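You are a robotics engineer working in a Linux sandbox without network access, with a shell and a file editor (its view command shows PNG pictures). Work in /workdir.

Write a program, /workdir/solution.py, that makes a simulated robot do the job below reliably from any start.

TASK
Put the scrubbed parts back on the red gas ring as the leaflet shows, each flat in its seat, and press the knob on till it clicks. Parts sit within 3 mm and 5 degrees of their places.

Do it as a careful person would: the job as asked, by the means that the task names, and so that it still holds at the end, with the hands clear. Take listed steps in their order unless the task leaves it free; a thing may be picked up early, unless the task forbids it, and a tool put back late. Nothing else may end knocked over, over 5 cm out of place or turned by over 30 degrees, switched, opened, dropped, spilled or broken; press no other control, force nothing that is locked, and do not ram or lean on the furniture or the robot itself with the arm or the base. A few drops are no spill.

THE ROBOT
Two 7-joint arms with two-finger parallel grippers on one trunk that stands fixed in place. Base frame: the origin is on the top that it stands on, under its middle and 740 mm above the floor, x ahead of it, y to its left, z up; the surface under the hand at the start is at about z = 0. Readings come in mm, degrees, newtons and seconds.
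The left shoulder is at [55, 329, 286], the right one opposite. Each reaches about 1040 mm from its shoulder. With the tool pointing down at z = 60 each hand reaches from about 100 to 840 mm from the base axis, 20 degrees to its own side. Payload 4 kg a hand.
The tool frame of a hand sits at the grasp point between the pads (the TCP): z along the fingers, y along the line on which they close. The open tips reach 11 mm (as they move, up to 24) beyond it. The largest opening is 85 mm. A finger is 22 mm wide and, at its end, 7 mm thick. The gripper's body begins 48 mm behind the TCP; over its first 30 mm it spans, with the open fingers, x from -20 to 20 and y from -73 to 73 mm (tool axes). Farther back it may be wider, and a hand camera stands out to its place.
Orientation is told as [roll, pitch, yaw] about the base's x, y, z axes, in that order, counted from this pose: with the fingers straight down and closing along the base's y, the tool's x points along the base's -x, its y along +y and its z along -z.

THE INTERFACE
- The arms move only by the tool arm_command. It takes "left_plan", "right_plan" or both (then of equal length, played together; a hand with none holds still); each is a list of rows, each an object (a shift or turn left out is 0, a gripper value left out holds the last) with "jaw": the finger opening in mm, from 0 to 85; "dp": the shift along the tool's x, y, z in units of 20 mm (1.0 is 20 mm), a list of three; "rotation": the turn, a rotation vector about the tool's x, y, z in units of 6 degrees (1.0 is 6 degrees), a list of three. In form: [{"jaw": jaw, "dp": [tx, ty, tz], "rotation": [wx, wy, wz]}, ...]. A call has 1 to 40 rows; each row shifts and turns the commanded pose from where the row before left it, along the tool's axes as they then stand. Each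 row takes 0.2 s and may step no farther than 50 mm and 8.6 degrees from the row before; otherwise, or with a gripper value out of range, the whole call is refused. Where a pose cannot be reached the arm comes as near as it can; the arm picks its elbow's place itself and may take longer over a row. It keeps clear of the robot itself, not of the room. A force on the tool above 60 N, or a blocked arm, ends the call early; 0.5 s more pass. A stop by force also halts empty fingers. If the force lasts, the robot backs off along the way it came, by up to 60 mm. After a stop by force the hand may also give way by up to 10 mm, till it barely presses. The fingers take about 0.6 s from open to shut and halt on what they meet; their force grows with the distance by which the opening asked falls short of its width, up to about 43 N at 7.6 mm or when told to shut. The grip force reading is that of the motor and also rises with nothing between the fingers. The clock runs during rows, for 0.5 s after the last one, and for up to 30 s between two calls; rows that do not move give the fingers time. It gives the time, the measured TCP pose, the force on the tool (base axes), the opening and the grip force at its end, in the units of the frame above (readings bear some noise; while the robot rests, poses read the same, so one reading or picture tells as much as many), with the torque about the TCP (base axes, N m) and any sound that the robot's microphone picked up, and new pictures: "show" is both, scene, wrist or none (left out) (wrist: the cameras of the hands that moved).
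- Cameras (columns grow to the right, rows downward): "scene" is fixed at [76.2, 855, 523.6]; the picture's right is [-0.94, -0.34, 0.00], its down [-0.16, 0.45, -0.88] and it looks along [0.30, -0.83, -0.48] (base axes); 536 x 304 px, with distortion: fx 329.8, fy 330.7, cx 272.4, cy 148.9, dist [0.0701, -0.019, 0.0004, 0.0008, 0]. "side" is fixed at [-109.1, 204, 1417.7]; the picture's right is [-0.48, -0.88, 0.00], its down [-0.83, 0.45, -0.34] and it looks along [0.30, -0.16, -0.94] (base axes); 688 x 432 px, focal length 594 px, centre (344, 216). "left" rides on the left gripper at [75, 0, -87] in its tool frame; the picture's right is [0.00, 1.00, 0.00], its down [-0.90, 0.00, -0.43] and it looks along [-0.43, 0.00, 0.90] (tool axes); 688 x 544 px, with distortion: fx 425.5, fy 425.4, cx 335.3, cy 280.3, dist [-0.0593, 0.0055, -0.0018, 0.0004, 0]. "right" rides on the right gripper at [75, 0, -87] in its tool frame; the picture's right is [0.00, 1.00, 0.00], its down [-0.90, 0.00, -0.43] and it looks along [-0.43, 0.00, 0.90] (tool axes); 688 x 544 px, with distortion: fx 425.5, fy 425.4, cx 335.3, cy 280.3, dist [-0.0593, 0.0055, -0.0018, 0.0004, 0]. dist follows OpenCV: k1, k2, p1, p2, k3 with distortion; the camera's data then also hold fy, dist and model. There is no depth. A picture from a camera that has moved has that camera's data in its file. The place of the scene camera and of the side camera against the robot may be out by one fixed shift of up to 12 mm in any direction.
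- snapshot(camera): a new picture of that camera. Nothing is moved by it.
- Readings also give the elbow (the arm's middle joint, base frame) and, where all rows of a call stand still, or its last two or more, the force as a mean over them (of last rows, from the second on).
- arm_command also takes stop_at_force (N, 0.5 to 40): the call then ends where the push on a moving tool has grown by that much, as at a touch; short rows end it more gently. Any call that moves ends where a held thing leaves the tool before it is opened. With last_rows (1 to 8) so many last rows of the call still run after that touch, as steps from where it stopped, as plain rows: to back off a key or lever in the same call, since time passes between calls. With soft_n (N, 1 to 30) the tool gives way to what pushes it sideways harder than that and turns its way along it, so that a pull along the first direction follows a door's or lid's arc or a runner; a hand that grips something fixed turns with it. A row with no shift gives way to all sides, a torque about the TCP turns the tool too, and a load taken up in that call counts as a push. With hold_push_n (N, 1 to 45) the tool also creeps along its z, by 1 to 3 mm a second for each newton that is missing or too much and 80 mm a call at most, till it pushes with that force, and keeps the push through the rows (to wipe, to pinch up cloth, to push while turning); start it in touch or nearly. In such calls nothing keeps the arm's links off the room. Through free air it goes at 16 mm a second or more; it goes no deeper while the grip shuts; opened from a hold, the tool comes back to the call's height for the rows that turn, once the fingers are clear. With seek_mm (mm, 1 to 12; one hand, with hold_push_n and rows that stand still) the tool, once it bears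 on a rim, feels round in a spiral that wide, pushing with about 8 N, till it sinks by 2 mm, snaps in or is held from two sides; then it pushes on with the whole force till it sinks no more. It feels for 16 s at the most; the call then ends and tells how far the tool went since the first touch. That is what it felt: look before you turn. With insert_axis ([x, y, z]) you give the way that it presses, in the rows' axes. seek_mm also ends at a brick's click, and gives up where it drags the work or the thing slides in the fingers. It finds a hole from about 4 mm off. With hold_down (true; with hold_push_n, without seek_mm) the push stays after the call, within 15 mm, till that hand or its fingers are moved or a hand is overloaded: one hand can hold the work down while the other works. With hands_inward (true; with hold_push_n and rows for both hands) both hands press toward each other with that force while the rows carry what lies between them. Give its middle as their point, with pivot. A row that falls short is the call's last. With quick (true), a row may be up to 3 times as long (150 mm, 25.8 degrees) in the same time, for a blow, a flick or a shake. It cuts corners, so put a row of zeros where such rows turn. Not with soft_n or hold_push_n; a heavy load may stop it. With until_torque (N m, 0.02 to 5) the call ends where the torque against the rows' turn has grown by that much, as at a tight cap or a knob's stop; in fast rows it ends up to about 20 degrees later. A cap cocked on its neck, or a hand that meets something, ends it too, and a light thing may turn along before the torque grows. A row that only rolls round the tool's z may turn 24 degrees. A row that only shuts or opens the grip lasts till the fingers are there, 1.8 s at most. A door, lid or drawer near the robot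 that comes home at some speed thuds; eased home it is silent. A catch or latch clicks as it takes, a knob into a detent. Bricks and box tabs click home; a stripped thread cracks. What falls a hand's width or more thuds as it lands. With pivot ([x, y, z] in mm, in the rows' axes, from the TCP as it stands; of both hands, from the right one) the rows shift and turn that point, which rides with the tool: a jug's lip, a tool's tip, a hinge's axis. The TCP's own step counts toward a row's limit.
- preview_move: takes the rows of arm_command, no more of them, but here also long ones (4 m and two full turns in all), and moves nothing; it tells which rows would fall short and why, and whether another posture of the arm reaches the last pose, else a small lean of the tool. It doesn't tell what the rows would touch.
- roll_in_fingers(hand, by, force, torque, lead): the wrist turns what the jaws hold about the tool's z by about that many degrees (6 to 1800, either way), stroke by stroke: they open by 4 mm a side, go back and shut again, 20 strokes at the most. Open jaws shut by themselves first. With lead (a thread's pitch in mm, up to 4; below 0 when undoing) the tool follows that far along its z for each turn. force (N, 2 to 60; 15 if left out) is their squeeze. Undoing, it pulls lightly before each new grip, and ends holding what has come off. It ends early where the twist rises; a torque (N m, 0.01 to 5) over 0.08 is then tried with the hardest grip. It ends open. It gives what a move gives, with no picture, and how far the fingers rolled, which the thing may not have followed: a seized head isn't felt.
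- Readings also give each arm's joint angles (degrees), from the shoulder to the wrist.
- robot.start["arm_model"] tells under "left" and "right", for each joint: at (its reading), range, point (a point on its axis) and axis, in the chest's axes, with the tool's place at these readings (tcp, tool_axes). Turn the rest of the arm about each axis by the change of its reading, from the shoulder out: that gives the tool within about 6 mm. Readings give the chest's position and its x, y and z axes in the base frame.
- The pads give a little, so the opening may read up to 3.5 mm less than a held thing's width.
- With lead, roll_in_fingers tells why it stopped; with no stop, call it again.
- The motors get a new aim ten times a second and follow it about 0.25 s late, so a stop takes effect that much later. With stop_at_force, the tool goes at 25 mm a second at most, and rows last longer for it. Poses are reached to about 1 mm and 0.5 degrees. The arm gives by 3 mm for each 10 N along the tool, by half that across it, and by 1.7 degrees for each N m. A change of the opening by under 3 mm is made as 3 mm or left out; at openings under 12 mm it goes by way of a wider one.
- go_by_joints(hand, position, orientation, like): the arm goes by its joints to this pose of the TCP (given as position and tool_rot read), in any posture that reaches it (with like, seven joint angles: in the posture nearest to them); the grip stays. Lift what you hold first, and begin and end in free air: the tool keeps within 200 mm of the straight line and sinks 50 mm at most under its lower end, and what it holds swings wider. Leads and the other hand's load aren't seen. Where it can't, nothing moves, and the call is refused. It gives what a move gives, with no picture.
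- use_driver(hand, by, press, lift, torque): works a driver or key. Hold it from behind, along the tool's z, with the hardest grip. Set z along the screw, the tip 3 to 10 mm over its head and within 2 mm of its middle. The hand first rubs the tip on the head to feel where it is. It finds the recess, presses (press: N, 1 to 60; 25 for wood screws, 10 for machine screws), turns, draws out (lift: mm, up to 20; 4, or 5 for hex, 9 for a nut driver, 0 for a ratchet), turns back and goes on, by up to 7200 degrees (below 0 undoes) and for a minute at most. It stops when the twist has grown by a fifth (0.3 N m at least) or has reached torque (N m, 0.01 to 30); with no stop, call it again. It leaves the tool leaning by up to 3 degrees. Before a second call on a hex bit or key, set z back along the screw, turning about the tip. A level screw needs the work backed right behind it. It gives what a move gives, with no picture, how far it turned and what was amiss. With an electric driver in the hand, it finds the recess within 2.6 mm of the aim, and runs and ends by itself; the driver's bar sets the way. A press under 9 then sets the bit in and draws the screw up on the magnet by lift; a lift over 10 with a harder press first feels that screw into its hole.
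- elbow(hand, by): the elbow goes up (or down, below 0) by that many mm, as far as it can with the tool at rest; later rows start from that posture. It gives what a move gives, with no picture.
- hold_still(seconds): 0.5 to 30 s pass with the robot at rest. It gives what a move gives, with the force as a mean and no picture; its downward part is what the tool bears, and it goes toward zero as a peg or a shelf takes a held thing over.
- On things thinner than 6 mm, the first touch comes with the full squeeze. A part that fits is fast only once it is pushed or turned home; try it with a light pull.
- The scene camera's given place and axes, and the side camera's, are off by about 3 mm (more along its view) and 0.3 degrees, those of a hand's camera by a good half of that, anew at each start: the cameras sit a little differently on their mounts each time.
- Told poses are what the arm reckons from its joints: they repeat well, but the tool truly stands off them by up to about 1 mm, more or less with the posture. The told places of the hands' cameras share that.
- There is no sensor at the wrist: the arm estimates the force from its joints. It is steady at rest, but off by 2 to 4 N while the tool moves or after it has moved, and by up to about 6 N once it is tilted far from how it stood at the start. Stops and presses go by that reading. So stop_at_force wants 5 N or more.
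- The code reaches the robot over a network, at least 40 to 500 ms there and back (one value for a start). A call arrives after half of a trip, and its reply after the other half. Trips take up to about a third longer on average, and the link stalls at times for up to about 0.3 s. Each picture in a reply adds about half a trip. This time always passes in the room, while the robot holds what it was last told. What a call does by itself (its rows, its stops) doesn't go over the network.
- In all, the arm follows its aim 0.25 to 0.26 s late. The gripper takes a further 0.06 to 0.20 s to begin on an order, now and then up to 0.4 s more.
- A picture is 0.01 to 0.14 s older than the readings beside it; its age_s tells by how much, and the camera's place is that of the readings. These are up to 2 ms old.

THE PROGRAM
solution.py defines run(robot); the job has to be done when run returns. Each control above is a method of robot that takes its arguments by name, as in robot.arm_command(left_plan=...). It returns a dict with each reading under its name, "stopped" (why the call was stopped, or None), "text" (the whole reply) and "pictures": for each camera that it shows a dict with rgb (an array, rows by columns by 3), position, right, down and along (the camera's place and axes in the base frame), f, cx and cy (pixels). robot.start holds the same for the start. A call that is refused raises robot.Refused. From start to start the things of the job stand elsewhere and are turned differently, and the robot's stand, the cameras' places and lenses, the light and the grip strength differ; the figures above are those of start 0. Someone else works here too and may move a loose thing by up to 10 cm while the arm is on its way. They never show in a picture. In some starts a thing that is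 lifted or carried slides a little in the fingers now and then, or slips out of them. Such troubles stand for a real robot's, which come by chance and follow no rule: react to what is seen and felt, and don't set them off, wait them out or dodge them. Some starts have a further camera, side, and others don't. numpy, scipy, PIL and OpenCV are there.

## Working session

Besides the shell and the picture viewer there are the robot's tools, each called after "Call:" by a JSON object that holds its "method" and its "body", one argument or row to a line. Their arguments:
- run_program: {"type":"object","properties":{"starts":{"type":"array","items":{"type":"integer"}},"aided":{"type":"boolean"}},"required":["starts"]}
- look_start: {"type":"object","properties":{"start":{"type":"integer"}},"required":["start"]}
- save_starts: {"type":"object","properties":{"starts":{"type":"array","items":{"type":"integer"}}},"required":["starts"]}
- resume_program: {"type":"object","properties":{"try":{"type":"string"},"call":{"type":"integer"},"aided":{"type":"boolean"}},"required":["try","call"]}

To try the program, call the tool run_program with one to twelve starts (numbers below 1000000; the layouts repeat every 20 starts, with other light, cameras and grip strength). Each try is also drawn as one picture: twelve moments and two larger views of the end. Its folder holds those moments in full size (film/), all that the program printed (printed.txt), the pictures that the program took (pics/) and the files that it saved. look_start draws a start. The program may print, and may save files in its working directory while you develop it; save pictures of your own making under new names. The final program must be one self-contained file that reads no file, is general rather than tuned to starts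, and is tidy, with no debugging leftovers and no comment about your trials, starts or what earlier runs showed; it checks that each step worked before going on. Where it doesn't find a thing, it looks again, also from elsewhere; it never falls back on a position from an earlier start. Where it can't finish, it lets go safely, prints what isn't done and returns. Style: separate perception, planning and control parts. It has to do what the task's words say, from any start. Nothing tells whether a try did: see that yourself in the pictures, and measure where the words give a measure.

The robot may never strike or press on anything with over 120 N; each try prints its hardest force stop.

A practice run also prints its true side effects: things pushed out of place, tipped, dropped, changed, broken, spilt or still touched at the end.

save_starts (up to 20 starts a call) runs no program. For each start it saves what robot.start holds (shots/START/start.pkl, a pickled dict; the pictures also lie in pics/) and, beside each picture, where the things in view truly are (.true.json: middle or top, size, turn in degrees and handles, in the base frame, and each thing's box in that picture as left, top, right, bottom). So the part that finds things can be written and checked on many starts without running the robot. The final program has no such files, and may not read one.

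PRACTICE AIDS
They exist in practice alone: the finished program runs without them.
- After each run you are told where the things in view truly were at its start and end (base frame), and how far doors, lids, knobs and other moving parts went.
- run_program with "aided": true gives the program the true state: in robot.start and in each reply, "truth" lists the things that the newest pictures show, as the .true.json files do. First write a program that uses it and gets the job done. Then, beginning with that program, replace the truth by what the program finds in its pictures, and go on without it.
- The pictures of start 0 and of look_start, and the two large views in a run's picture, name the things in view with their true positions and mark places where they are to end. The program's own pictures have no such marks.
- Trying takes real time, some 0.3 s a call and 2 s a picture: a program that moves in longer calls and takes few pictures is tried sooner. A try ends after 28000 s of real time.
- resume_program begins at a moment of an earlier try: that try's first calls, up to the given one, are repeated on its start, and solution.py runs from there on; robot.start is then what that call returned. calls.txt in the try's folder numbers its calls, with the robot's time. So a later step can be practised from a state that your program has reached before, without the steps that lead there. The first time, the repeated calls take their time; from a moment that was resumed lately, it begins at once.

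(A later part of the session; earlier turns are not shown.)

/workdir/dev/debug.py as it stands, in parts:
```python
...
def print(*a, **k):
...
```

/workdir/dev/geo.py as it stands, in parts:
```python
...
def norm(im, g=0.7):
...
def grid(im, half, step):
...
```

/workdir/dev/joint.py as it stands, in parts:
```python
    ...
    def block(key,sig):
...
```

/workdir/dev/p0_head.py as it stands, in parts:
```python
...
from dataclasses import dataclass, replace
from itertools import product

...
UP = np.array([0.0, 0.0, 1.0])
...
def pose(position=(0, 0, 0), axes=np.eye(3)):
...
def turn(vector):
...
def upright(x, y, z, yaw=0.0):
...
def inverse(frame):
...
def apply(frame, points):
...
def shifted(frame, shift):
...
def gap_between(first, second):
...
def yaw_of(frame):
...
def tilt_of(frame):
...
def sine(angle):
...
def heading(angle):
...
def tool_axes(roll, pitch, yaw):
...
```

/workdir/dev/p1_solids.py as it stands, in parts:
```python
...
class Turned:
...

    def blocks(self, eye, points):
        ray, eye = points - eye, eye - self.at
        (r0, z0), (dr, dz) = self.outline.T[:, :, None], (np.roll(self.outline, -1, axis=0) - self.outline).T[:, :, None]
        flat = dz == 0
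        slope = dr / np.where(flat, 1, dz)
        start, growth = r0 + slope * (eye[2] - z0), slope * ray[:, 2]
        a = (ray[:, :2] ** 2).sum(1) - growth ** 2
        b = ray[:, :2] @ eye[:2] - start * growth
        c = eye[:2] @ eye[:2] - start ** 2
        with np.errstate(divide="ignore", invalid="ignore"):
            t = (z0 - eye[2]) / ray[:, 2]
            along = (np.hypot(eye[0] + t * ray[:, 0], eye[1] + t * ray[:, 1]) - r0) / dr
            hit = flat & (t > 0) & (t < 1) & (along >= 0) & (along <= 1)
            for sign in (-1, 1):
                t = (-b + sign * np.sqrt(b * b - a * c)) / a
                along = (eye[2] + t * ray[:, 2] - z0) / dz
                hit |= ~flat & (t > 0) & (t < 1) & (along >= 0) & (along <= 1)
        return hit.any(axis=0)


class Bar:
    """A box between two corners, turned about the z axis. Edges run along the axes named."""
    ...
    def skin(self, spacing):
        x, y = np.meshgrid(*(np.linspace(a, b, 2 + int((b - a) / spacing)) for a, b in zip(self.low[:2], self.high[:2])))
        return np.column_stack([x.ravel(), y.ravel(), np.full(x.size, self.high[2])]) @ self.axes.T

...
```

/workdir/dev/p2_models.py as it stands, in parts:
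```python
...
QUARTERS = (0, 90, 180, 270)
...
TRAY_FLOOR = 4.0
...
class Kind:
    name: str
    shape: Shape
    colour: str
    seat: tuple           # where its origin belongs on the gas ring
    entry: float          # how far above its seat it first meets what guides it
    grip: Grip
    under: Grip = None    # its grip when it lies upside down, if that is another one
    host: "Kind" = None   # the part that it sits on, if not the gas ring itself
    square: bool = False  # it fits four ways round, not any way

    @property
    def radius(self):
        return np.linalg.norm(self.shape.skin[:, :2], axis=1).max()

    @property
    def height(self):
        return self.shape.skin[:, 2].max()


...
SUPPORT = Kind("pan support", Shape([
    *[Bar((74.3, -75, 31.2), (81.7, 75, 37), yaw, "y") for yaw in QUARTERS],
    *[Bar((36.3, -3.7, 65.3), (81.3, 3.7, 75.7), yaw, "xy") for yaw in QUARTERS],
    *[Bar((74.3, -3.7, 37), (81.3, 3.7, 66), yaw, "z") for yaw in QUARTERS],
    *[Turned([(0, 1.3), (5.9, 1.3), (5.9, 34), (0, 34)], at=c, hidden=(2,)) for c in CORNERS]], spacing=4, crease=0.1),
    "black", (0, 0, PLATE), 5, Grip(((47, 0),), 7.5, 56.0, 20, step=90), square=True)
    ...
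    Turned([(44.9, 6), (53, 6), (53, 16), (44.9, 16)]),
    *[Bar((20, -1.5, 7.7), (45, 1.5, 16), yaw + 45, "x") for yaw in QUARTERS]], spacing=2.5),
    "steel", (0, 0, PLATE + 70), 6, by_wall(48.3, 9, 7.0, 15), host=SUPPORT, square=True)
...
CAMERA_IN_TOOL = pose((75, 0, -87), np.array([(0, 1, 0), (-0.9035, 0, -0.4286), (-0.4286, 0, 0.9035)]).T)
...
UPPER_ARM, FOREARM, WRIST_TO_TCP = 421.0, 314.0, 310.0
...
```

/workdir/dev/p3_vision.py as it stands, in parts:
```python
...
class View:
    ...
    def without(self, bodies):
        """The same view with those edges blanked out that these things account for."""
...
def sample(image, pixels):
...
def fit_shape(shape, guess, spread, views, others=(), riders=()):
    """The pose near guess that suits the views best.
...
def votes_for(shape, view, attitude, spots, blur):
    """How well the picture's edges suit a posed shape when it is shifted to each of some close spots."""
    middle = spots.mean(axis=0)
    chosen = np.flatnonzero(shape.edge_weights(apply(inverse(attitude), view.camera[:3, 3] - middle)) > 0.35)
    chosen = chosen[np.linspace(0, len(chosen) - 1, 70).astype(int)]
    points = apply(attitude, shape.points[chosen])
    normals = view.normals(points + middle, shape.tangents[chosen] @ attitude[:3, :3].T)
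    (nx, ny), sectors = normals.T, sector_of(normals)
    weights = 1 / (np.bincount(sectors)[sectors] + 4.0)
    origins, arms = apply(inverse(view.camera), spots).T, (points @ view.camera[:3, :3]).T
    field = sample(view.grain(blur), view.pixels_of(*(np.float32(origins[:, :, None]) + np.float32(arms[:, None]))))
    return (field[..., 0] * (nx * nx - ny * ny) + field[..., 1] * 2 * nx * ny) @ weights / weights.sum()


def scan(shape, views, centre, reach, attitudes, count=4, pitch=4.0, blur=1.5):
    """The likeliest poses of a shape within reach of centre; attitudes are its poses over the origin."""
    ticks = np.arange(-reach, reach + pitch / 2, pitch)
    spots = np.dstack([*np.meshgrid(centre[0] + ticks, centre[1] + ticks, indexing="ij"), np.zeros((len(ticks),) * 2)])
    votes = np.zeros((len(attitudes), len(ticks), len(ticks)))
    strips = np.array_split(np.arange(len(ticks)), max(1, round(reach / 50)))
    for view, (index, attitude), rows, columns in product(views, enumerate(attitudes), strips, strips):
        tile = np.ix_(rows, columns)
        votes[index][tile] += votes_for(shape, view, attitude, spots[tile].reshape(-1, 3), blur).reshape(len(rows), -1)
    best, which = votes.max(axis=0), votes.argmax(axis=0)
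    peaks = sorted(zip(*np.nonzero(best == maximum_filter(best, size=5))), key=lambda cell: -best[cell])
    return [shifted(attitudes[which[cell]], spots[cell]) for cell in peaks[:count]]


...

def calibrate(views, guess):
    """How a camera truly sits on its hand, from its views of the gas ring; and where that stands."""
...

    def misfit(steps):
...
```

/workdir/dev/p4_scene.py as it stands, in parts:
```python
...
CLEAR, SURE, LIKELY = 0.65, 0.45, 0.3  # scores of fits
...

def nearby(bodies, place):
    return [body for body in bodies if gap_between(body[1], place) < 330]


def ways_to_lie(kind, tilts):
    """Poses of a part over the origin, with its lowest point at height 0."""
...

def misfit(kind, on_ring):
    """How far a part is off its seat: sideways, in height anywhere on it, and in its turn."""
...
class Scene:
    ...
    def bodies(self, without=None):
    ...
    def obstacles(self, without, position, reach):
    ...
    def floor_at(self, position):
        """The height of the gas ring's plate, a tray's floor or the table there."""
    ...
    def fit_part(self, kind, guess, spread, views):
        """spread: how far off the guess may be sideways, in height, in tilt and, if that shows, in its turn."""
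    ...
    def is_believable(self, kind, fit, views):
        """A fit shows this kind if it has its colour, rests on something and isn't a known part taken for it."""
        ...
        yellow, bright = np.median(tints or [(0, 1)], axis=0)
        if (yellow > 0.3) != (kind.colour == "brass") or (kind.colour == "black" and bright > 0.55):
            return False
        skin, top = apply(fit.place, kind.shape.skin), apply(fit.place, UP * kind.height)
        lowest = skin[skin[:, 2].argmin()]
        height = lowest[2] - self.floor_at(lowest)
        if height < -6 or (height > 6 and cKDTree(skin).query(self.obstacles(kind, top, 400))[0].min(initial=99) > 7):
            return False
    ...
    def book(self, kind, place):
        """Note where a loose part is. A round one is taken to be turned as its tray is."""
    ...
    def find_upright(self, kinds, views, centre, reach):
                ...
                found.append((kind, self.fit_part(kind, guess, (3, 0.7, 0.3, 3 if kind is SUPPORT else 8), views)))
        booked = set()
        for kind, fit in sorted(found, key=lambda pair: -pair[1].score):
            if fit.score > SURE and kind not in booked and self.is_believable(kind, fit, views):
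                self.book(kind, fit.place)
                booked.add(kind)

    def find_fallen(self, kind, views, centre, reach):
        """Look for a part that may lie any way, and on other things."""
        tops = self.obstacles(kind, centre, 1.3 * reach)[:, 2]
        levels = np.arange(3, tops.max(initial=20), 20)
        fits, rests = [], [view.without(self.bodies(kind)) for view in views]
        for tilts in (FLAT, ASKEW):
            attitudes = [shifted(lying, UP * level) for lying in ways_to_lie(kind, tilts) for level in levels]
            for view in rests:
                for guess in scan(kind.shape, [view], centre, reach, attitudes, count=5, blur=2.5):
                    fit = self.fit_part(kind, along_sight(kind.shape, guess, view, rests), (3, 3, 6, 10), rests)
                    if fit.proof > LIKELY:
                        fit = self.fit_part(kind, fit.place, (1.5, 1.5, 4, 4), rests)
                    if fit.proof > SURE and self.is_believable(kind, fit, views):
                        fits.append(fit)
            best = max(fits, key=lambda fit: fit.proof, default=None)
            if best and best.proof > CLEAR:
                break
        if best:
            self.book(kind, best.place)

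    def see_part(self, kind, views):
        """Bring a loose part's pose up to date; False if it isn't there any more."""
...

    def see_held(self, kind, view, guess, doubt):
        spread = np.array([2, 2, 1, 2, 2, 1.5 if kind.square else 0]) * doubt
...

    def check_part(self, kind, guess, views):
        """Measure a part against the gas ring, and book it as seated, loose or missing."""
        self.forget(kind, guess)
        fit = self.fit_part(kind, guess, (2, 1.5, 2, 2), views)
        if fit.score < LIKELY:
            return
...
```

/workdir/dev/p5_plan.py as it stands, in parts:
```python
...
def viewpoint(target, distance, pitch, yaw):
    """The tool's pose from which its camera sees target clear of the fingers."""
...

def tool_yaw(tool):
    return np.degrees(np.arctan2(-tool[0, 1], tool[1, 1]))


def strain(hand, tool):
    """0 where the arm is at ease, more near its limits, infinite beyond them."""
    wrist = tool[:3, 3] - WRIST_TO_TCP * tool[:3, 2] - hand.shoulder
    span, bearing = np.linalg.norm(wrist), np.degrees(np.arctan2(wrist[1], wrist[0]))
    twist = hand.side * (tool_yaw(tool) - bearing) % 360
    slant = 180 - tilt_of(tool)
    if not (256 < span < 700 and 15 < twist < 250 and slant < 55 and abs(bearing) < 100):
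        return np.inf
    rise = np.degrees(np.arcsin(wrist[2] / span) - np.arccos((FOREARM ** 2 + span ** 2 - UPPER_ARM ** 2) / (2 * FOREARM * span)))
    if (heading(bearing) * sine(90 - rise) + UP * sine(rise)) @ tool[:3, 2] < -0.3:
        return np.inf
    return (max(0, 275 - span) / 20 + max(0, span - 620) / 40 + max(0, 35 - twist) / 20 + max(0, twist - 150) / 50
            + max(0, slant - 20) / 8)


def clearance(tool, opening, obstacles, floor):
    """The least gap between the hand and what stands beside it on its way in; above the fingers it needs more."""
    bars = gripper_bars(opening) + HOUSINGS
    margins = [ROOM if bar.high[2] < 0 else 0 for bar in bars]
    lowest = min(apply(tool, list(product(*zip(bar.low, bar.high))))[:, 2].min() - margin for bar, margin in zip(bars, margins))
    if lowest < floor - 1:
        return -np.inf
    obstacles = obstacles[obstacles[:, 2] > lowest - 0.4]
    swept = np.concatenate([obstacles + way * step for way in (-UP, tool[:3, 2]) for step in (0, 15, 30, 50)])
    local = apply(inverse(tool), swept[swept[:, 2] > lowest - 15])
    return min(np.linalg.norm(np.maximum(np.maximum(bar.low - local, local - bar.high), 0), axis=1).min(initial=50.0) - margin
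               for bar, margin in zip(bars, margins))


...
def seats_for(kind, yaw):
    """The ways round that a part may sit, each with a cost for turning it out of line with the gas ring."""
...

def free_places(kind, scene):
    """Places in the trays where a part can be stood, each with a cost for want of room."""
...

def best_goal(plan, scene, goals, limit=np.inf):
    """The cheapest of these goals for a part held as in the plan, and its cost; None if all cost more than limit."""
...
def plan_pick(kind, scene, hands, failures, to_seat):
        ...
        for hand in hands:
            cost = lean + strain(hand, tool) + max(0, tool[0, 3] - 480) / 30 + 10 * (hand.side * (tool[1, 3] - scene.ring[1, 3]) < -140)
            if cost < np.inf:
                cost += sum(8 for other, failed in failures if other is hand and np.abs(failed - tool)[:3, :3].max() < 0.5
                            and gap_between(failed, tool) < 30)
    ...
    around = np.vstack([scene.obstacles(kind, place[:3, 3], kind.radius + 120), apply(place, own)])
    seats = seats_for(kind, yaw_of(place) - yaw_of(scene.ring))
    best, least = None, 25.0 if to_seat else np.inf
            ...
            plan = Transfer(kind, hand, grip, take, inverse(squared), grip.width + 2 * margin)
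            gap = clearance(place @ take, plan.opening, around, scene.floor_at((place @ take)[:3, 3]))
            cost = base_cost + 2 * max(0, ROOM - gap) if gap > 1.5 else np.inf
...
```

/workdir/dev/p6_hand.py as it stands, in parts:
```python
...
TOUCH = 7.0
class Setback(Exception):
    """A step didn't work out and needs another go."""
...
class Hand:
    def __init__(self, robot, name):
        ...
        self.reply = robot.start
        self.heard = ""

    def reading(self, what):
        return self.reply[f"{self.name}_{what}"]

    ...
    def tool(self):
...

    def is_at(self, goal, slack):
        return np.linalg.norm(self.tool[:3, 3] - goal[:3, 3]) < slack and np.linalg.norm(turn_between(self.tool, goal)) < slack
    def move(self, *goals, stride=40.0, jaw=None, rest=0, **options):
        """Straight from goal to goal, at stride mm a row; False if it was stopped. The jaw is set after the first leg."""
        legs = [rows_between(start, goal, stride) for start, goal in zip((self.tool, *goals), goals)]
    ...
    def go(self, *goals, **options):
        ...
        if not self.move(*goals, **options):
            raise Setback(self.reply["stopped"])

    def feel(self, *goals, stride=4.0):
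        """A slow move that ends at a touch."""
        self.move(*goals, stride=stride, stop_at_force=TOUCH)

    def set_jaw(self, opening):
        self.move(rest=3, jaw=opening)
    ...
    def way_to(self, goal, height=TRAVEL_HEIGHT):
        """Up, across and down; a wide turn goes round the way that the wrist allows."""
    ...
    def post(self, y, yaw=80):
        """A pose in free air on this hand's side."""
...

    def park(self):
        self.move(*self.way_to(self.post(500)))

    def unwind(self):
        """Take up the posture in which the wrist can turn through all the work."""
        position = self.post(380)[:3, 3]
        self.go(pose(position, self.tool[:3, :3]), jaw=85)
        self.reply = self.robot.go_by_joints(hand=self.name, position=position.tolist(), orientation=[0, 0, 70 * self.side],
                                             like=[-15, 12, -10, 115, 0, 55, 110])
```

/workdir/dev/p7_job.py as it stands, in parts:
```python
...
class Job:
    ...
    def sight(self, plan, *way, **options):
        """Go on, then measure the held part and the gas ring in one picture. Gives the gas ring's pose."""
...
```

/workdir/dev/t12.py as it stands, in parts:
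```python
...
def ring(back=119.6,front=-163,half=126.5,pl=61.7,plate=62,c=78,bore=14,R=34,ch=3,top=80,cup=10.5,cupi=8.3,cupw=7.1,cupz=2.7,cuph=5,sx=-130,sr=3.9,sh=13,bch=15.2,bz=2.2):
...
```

```bash
cd /workdir/dev; cat > ed.py <<'EOF'
def sub(f, a, b):
    s=open(f).read(); assert s.count(a)==1, (f, a, s.count(a)); open(f,'w').write(s.replace(a,b))
def between(f, a, b, new):
    """replace from the start of a up to (not including) b"""
    s=open(f).read(); assert s.count(a)==1, (f, a, s.count(a)); i=s.index(a); j=s.index(b,i) if b else len(s); open(f,'w').write(s[:i]+new+s[j:])
EOF
python3 - <<'EOF'
from ed import *
# solids, models
between('p1_solids.py','''        x, y = np.meshgrid(*(np.linspace(a, b, 2 + int((b - a) / spacing))''','''
    def blocks(self, eye, points):
        ray, eye = (points''','''        grid = np.array(list(product(*(np.linspace(a, b, 2 + int((b - a) / spacing)) for a, b in zip(self.low, self.high)))))
        return grid[(grid[:, :2] == self.low[:2]).any(axis=1) | (grid == self.high).any(axis=1)] @ self.axes.T
''')
sub('p2_models.py','''yaw + 45, "x") for yaw in QUARTERS]], spacing=2.5),''','''yaw + 45, "x") for yaw in QUARTERS],
    *[Bar((45.8, side * 6.3, 0), (51.8, side * 8.7, 6), yaw, "xz") for yaw in QUARTERS for side in (-1, 1)]], spacing=2.5),''')
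# scan
between('p3_vision.py','def scan(','def calibrate(','''def scan(shape, views, centre, reach, attitudes, heights=(0.0,), count=4, pitch=4.0, blur=1.5):
    """The likeliest poses of a shape within reach of centre: one of the attitudes, raised by one of the heights.

    Heights that are close share one count of votes, which is carried along the lines of sight.
    """
    ticks, heights = np.arange(-reach, reach + pitch / 2, pitch), np.array(heights)
    spots = np.dstack([*np.meshgrid(centre[0] + ticks, centre[1] + ticks), np.zeros((len(ticks),) * 2)])
    strips = np.array_split(np.arange(len(ticks)), max(1, round(reach / 50)))
    layers = np.array_split(np.arange(len(heights)), 1 + np.ptp(heights) // 20)
    votes = np.zeros((len(attitudes), len(heights), len(ticks), len(ticks)), np.float32)
    for view, (index, attitude), layer in product(views, enumerate(attitudes), layers):
        level, eye = heights[layer].mean(), view.camera[:3, 3]
        tally = np.block([[votes_for(shape, view, shifted(attitude, UP * level), spots[np.ix_(rows, columns)], blur)
                           for columns in strips] for rows in strips])
        drop = eye[2] - apply(attitude, shape.points.mean(axis=0))[2]
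        for i in layer:
            seen_at = eye[:2] + (spots[..., :2] - eye[:2]) * (drop - level) / (drop - heights[i])
            votes[index, i] += sample(tally, (seen_at - spots[0, 0, :2]) / pitch)
    best, which = votes.max(axis=0), votes.argmax(axis=0)
    peaks = sorted(zip(*np.nonzero(best == maximum_filter(best, size=5))), key=lambda cell: -best[cell])
    return [shifted(attitudes[which[cell]], spots[cell[1:]] + UP * heights[cell[0]]) for cell in peaks[:count]]


''')
sub('p3_vision.py','''    middle = spots.mean(axis=0)
''','''    layout, spots = spots.shape[:-1], spots.reshape(-1, 3)
    middle = spots.mean(axis=0)
''')
sub('p3_vision.py','''    return (field[..., 0] * (nx * nx - ny * ny) + field[..., 1] * 2 * nx * ny) @ weights / weights.sum()
''','''    return ((field[..., 0] * (nx * nx - ny * ny) + field[..., 1] * 2 * nx * ny) @ weights / weights.sum()).reshape(layout)
''')
# scene
between('p4_scene.py','FLAT = ','\n\n\ndef nearby','''TILTS = ((0, 1), (12, 6), (25, 10), (38, 12), (52, 12), (70, 12), (90, 12))  # each with the directions to try''')
between('p4_scene.py','def ways_to_lie','def misfit','''def ways_to_lie(kind, tilt, directions):
    """Poses of a tilted part over the origin, with its lowest point at height 0."""
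    spins = range(0, 90, 6 if kind is SUPPORT else 30) if kind.square else [0]
    turns = [turn(heading(direction) * tilt) @ turn(UP * spin)
             for direction, spin in product(np.arange(directions) * 360 / directions, spins)]
    return [pose(-UP * (kind.shape.skin @ axes[2]).min(), axes) for axes in turns]


''')
sub('p4_scene.py','bright > 0.55','bright > 0.75')
sub('p4_scene.py','height < -6 or (height > 6 and','height < -4 or (height > 4 and')
between('p4_scene.py','        booked = set()','    def see_part','''        booked = set()
        for kind, fit in sorted(found, key=lambda pair: -pair[1].score):
            apart = all(gap_between(place, fit.place) > 0.7 * (other.radius + kind.radius)
                        for other, place in self.loose.items() if other in booked or other not in kinds)
            if fit.score > SURE and kind not in booked and apart and self.is_believable(kind, fit, views):
                self.book(kind, fit.place)
                booked.add(kind)

    def find_fallen(self, kind, views, centre, reach):
        """Look for a part that may lie any way, and on other things."""
        heights = np.arange(0, self.obstacles(kind, centre, 1.3 * reach)[:, 2].max(initial=20), 4.0)
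        best, rests = None, [view.without(self.bodies(kind)) for view in views]
        for tilt, directions in TILTS:
            for attitudes in (ways_to_lie(kind, either, directions) for either in {tilt, 180 - tilt}):
                for guess in scan(kind.shape, rests, centre, reach, attitudes, heights, blur=2.5):
                    fit = self.fit_part(kind, guess, (3, 3, 6, 10), rests)
                    if fit.proof > LIKELY:
                        fit = self.fit_part(kind, fit.place, (1.5, 1.5, 4, 4), rests)
                    if fit.proof > (best.proof if best else SURE) and self.is_believable(kind, fit, views):
                        best = fit
            if best and best.proof > CLEAR:
                break
        if best:
            self.book(kind, best.place)

''')
between('p4_scene.py','    def see_held','    def check_part','''    def see_held(self, kind, view, guess):
        """A part in the fingers; unless it is clearly where it should be, it may have slid or swung."""
        others, spin = nearby(self.bodies(kind), guess), 1.5 if kind.square else 0
        best = fit_shape(kind.shape, guess, (2, 2, 1, 2, 2, spin), [view], others)
        if best.score < CLEAR:
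            pads = view.tool @ pose((0, 0, 20))
            for slide, swing in product((0, 5, 10), (-8, 0, 8)):
                start = pads @ pose((0, 0, slide), turn((0, swing, 0))) @ inverse(pads) @ guess
                fit = fit_shape(kind.shape, start, (3, 3, 3, 4, 4, spin), [view], others)
                if fit.score > best.score + 0.02:
                    best = fit
        return best

''')
sub('p4_scene.py','''        fit = self.fit_part(kind, guess, (2, 1.5, 2, 2), views)
''','''        fit = self.fit_part(kind, guess, (2, 1.5, min(3, 100 / kind.radius), 2), views)
''')
# plan
between('p5_plan.py','def tool_yaw','def clearance','''def tool_yaw(tool):
    return np.degrees(np.arctan2(-tool[0, 1], tool[1, 1]))


def strain(hand, tool):
    """0 where the arm is at ease, more near its limits, infinite beyond them."""
    wrist = tool[:3, 3] - WRIST_TO_TCP * tool[:3, 2] - hand.shoulder
    span, bearing = np.linalg.norm(wrist), np.degrees(np.arctan2(wrist[1], wrist[0]))
    twist = hand.side * (tool_yaw(tool) - bearing) % 360
    slant = 180 - tilt_of(tool)
    if not (256 < span < 700 and 15 < twist < 250 and slant < 55 and -80 < hand.side * bearing < 100):
        return np.inf
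    upper_arm, forearm = (np.degrees(np.arcsin(wrist[2] / span) + sign * np.arccos((own ** 2 + span ** 2 - other ** 2) / (2 * own * span)))
                          for sign, own, other in ((1, UPPER_ARM, FOREARM), (-1, FOREARM, UPPER_ARM)))
    if (heading(bearing) * sine(90 - forearm) + UP * sine(forearm)) @ tool[:3, 2] < -0.3:
        return np.inf
    return (max(0, 275 - span) / 20 + max(0, span - 620) / 40 + max(0, 35 - twist) / 20 + max(0, twist - 150) / 50
            + max(0, slant - 20) / 8 + max(0, upper_arm - 84) / 4)


def viewpoints_round(hand, target, distance):
    """Three poses from which a hand sees the target with its arm at ease, along lines of sight that are well apart."""
    tools = [viewpoint(target, distance, pitch, hand.side * yaw) for yaw in range(0, 181, 15) for pitch in (-10, 5, 20)]
    costs = [strain(hand, tool) for tool in tools]
    easy = [tool for tool, cost in zip(tools, costs) if cost <= max(0.5, sorted(costs)[5])]
    eyes = [(tool @ CAMERA_IN_TOOL)[:3, 3] for tool in easy]
    trio = max(combinations(range(len(easy)), 3),
               key=lambda trio: np.prod([np.linalg.norm(eyes[i] - eyes[j]) for i, j in combinations(trio, 2)]))
    return [easy[i] for i in trio]


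''')
sub('p0_head.py','import product','import combinations, product')
between('p5_plan.py','def free_places','def best_goal','''def free_places(kind, scene, hand):
    """Places in the trays where a part can be stood, each with a cost for want of room and for being hard to reach."""
    places = []
    for tray in scene.trays:
        spots = apply(tray, list(product(range(-140, 141, 10), range(-100, 101, 10), [TRAY_FLOOR])))
        room = cKDTree(scene.obstacles(kind, tray[:3, 3], 300)[:, :2]).query(spots[:, :2])[0] - kind.radius
        reach = [strain(hand, pose(spot + (0.7 * kind.radius, 0, 30), tool_axes(0, 0, 90 * hand.side))) for spot in spots]
        costs = np.maximum(0, 25 - room) / 3 + np.maximum(0, 5 - room) + 3 * np.minimum(reach, 4)
        places += [(costs[i], inverse(scene.ring) @ upright(*spots[i], spin))
                   for i in np.argsort(costs)[:30:3] for spin in range(0, 360, 45)]
    return places


''')
sub('p5_plan.py''','''            cost = lean + strain(hand, tool) + max(0, tool[0, 3] - 480) / 30 + 10 * (hand.side * (tool[1, 3] - scene.ring[1, 3]) < -140)
            if cost < np.inf:
''','''            cost = lean + strain(hand, tool) + max(0, tool[0, 3] - 480) / 30
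            if cost < np.inf and hand.side * (place[1, 3] - scene.ring[1, 3]) > -140:
''')
sub('p5_plan.py''','''    seats = seats_for(kind, yaw_of(place)''','''    floor = min(scene.floor_at(place[:3, 3]), apply(place, kind.shape.skin)[:, 2].min())
    seats = seats_for(kind, yaw_of(place)''')
sub('p5_plan.py''','''around, scene.floor_at((place @ take)[:3, 3]))''','''around, floor)''')
# hand
sub('p6_hand.py','''        self.heard = ""

''','''        self.heard = ""
        self.cramped = False  # it has fallen short of a goal

''')
sub('p6_hand.py','''    def is_at(self''','''    @property
    def is_wound(self):
        """The arm has drifted towards a posture in which its joints meet their stops."""
        first, second, third = self.reading("joint angles")[:3]
        return self.cramped or second < 0 or max(abs(first), abs(third)) > 75

    def is_at(self''')
sub('p6_hand.py','''False if it was stopped. The jaw''','''False unless it got there. The jaw''')
sub('p6_hand.py','''                return False
        return True
''','''                return False
        arrived = not goals or self.is_at(goals[-1], 7)
        self.cramped |= not arrived
        return arrived
''')
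sub('p6_hand.py','''raise Setback(self.reply["stopped"])''','''raise Setback(self.reply["stopped"] or f"the {self.name} arm fell short")''')
sub('p6_hand.py','''        """A slow move that ends at a touch."""
        self.move(*goals, stride=stride, stop_at_force=TOUCH)
''','''        """A slow move that ends at a touch."""
        if not self.move(*goals, stride=stride, stop_at_force=TOUCH) and not self.reply["stopped"]:
            raise Setback(f"the {self.name} arm fell short")
''')
between('p6_hand.py','    def park',None,'''    def park(self):
        if not self.move(*self.way_to(self.post(500))):
            self.unwind()
            self.move(self.post(500))

    def unwind(self):
        """Take up the posture in which the arm can turn through all the work."""
        position = self.post(380)[:3, 3]
        self.move(*self.way_to(pose(position, self.tool[:3, :3])))
        try:
            self.reply = self.robot.go_by_joints(hand=self.name, position=position.tolist(), orientation=[0, 0, 70 * self.side],
                                                 like=[-15, 12, -10, 115, 0, 55, 110])
        except self.robot.Refused as refusal:
            print(f"The {self.name} arm keeps its posture: {refusal}")
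        self.cramped = False
''')
EOF
grep -n "SLANTED\|OVERHEAD" p*.py
```

```text
p7_job.py:7:OVERHEAD = ((50, 350, 10, 75), (-45, 350, 10, 105))  # views: offset ahead, distance from the table, pitch, yaw
p7_job.py:8:SLANTED = ((0, 320, -10, 45), (0, 320, -10, 130))
p7_job.py:113:        views = self.views_of(hand, centre, OVERHEAD)
p7_job.py:123:            views = self.views_of(self.hands[int(y > scene.ring[1, 3])], centre, ((0, 340, 10, 90), *SLANTED))
p7_job.py:132:        views = self.views_of(self.busy, apply(self.scene.ring, (-25, 0, PLATE + 30)), ((0, 330, 10, 90), *SLANTED))
```

```bash
cd /workdir/dev; ls; wc -l p[0-9]_*.py debug.py; cat p0_*.py p1_*.py
```

```text
base.py
build.sh
bundle.py
debug.py
e1.py
e2.py
e3.py
e4.py
ed.py
geo.py
joint.py
lib.py
mont.py
old8
p0_head.py
p1_solids.py
p2_models.py
p3_vision.py
p4_scene.py
p5_plan.py
p6_hand.py
p7_job.py
resume.py
t1.py
t10.py
t11.py
t12.py
t13.py
t14.py
t15.py
t16.py
t17.py
t18.py
t19.py
t2.py
t20.py
t3.py
t4.py
t5.py
t6.py
t7.py
t8.py
t9.py
tomo.py
x1.py
   85 p0_head.py
  104 p1_solids.py
  128 p2_models.py
  265 p3_vision.py
  205 p4_scene.py
  196 p5_plan.py
  118 p6_hand.py
  313 p7_job.py
   83 debug.py
 1497 total
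"""Reassemble the gas ring as its leaflet shows and press the knob on.

Lengths are in mm, angles in degrees, forces in N. A pose is a 4 x 4 matrix.
"""
from copy import copy
from dataclasses import dataclass, replace
from itertools import combinations, product

import cv2
import numpy as np
from scipy.ndimage import maximum_filter
from scipy.optimize import least_squares
from scipy.spatial import cKDTree
from scipy.spatial.transform import Rotation

# ----------------------------------------------------------------------------------------------
# Poses
# ----------------------------------------------------------------------------------------------

UP = np.array([0.0, 0.0, 1.0])
FINGERS_DOWN = np.diag([-1.0, 1.0, -1.0])


def pose(position=(0, 0, 0), axes=np.eye(3)):
    result = np.eye(4)
    result[:3, :3], result[:3, 3] = axes, position
    return result


def turn(vector):
    return Rotation.from_rotvec(vector, degrees=True).as_matrix()


def turn_between(start, end):
    """Rotation vector, in the axes of the first pose, that leads to the second."""
    return Rotation.from_matrix(start[:3, :3].T @ end[:3, :3]).as_rotvec(degrees=True)


def upright(x, y, z, yaw=0.0):
    return pose((x, y, z), turn(UP * yaw))


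def inverse(frame):
    return pose(-frame[:3, :3].T @ frame[:3, 3], frame[:3, :3].T)


def apply(frame, points):
    return np.asarray(points, float) @ frame[:3, :3].T + frame[:3, 3]


def shifted(frame, shift):
    return pose(frame[:3, 3] + shift, frame[:3, :3])


def gap_between(first, second):
    return np.linalg.norm(first[:2, 3] - second[:2, 3])


def yaw_of(frame):
    return np.degrees(np.arctan2(frame[1, 0] - frame[0, 1], frame[0, 0] + frame[1, 1]))


def tilt_of(frame):
    return np.degrees(np.arccos(np.clip(frame[2, 2], -1, 1)))


def wrap(angle, period=360.0):
    return (angle + period / 2) % period - period / 2


def sine(angle):
    return np.sin(np.radians(angle))


def heading(angle):
    return np.stack([sine(90 - angle), sine(angle), np.zeros_like(angle)], axis=-1)


def unit(vectors):
    return vectors / np.maximum(np.linalg.norm(vectors, axis=-1, keepdims=True), 1e-9)


def tool_axes(roll, pitch, yaw):
    return Rotation.from_euler("xyz", [roll, pitch, yaw], degrees=True).as_matrix() @ FINGERS_DOWN


# ----------------------------------------------------------------------------------------------
# Solids: their edges, and the lines of sight that they block
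# ----------------------------------------------------------------------------------------------

class Turned:
    """A solid of revolution. Its outline (radius, height) runs anticlockwise."""

    def __init__(self, outline, at=(0, 0), hidden=()):
        self.outline = np.array(outline, float)
        self.at = np.array([*at, 0.0])
        self.hidden = hidden

    def edges(self, spacing):
        """Rows of point, tangent and the normals of the two faces that meet there."""
        sides = np.roll(self.outline, -1, axis=0) - self.outline
        normals = unit(np.stack([sides[:, 1], -sides[:, 0]], axis=1))
        rows = []
        for i, (radius, height) in enumerate(self.outline):
            if radius == 0 or i in self.hidden:
                continue
            count = max(20, int(2 * np.pi * radius / spacing))
            out = heading(np.arange(count) * 360 / count)
            faces = [out * n[0] + UP * n[1] for n in (normals[i - 1], normals[i])]
            rows.append(np.stack([self.at + out * radius + UP * height, np.cross(UP, out), *faces], axis=1))
        return np.concatenate(rows)

    def skin(self, spacing):
        rings = []
        for start, end in zip(self.outline, np.roll(self.outline, -1, axis=0)):
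            for radius, height in np.linspace(start, end, 1 + int(np.linalg.norm(end - start) / spacing), endpoint=False):
                count = 1 + int(2 * np.pi * radius / spacing)
                rings.append(self.at + heading(np.arange(count) * 360 / count) * radius + UP * height)
        return np.concatenate(rings)

    def blocks(self, eye, points):
        ray, eye = points - eye, eye - self.at
        (r0, z0), (dr, dz) = self.outline.T[:, :, None], (np.roll(self.outline, -1, axis=0) - self.outline).T[:, :, None]
        flat = dz == 0
        slope = dr / np.where(flat, 1, dz)
        start, growth = r0 + slope * (eye[2] - z0), slope * ray[:, 2]
        a = (ray[:, :2] ** 2).sum(1) - growth ** 2
        b = ray[:, :2] @ eye[:2] - start * growth
        c = eye[:2] @ eye[:2] - start ** 2
        with np.errstate(divide="ignore", invalid="ignore"):
            t = (z0 - eye[2]) / ray[:, 2]
            along = (np.hypot(eye[0] + t * ray[:, 0], eye[1] + t * ray[:, 1]) - r0) / dr
            hit = flat & (t > 0) & (t < 1) & (along >= 0) & (along <= 1)
            for sign in (-1, 1):
                t = (-b + sign * np.sqrt(b * b - a * c)) / a
                along = (eye[2] + t * ray[:, 2] - z0) / dz
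                hit |= ~flat & (t > 0) & (t < 1) & (along >= 0) & (along <= 1)
        return hit.any(axis=0)


class Bar:
    """A box between two corners, turned about the z axis. Edges run along the axes named."""

    def __init__(self, low, high, yaw=0.0, along="xyz"):
        self.low, self.high = np.minimum(low, high).astype(float), np.maximum(low, high).astype(float)
        self.axes = turn(UP * yaw)
        self.along = ["xyz".index(name) for name in along]

    def edges(self, spacing):
        rows, axis = [np.zeros((0, 4, 3))], np.eye(3)
        for i in self.along:
            j, k = (i + 1) % 3, (i + 2) % 3
            count = max(2, int((self.high[i] - self.low[i]) / spacing))
            for side_j, side_k in ((-1, -1), (-1, 1), (1, -1), (1, 1)):
                row = np.tile([np.zeros(3), axis[i], side_j * axis[j], side_k * axis[k]], (count, 1, 1))
                row[:, 0, i] = np.linspace(self.low[i], self.high[i], count + 2)[1:-1]
                row[:, 0, j] = self.high[j] if side_j > 0 else self.low[j]
                row[:, 0, k] = self.high[k] if side_k > 0 else self.low[k]
                rows.append(row)
        return np.concatenate(rows) @ self.axes.T

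    def skin(self, spacing):
        grid = np.array(list(product(*(np.linspace(a, b, 2 + int((b - a) / spacing)) for a, b in zip(self.low, self.high)))))
        return grid[(grid[:, :2] == self.low[:2]).any(axis=1) | (grid == self.high).any(axis=1)] @ self.axes.T

    def blocks(self, eye, points):
        ray, eye = (points - eye) @ self.axes + 1e-9, eye @ self.axes
        near, far = (self.low - eye) / ray, (self.high - eye) / ray
        return np.maximum(np.minimum(near, far).max(1), 0) < np.minimum(np.maximum(near, far).min(1), 1)


class Shape:
    """A rigid thing made of solids; its origin is under its middle."""

    def __init__(self, solids, spacing=3.0, crease=0.6):
        self.solids, self.crease = solids, crease
        self.points, self.tangents, *self.faces = np.concatenate([s.edges(spacing) for s in solids]).transpose(1, 0, 2)
        self.skin = np.concatenate([solid.skin(5.0) for solid in solids])

    def blocks(self, eye, points):
        return np.any([solid.blocks(eye, points) for solid in self.solids], axis=0)

    def edge_weights(self, eye):
        """1 for an edge on the outline as seen from eye, less for a crease, 0 for a hidden one."""
        sight = unit(eye - self.points)
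        facing = sum((face * sight).sum(1) > 0 for face in self.faces)
        lifted = self.points + 0.15 * unit(self.faces[0] + self.faces[1]) + 0.5 * sight
        return np.choose(facing, [0.0, 1.0, self.crease]) * ~self.blocks(eye, lifted)
```

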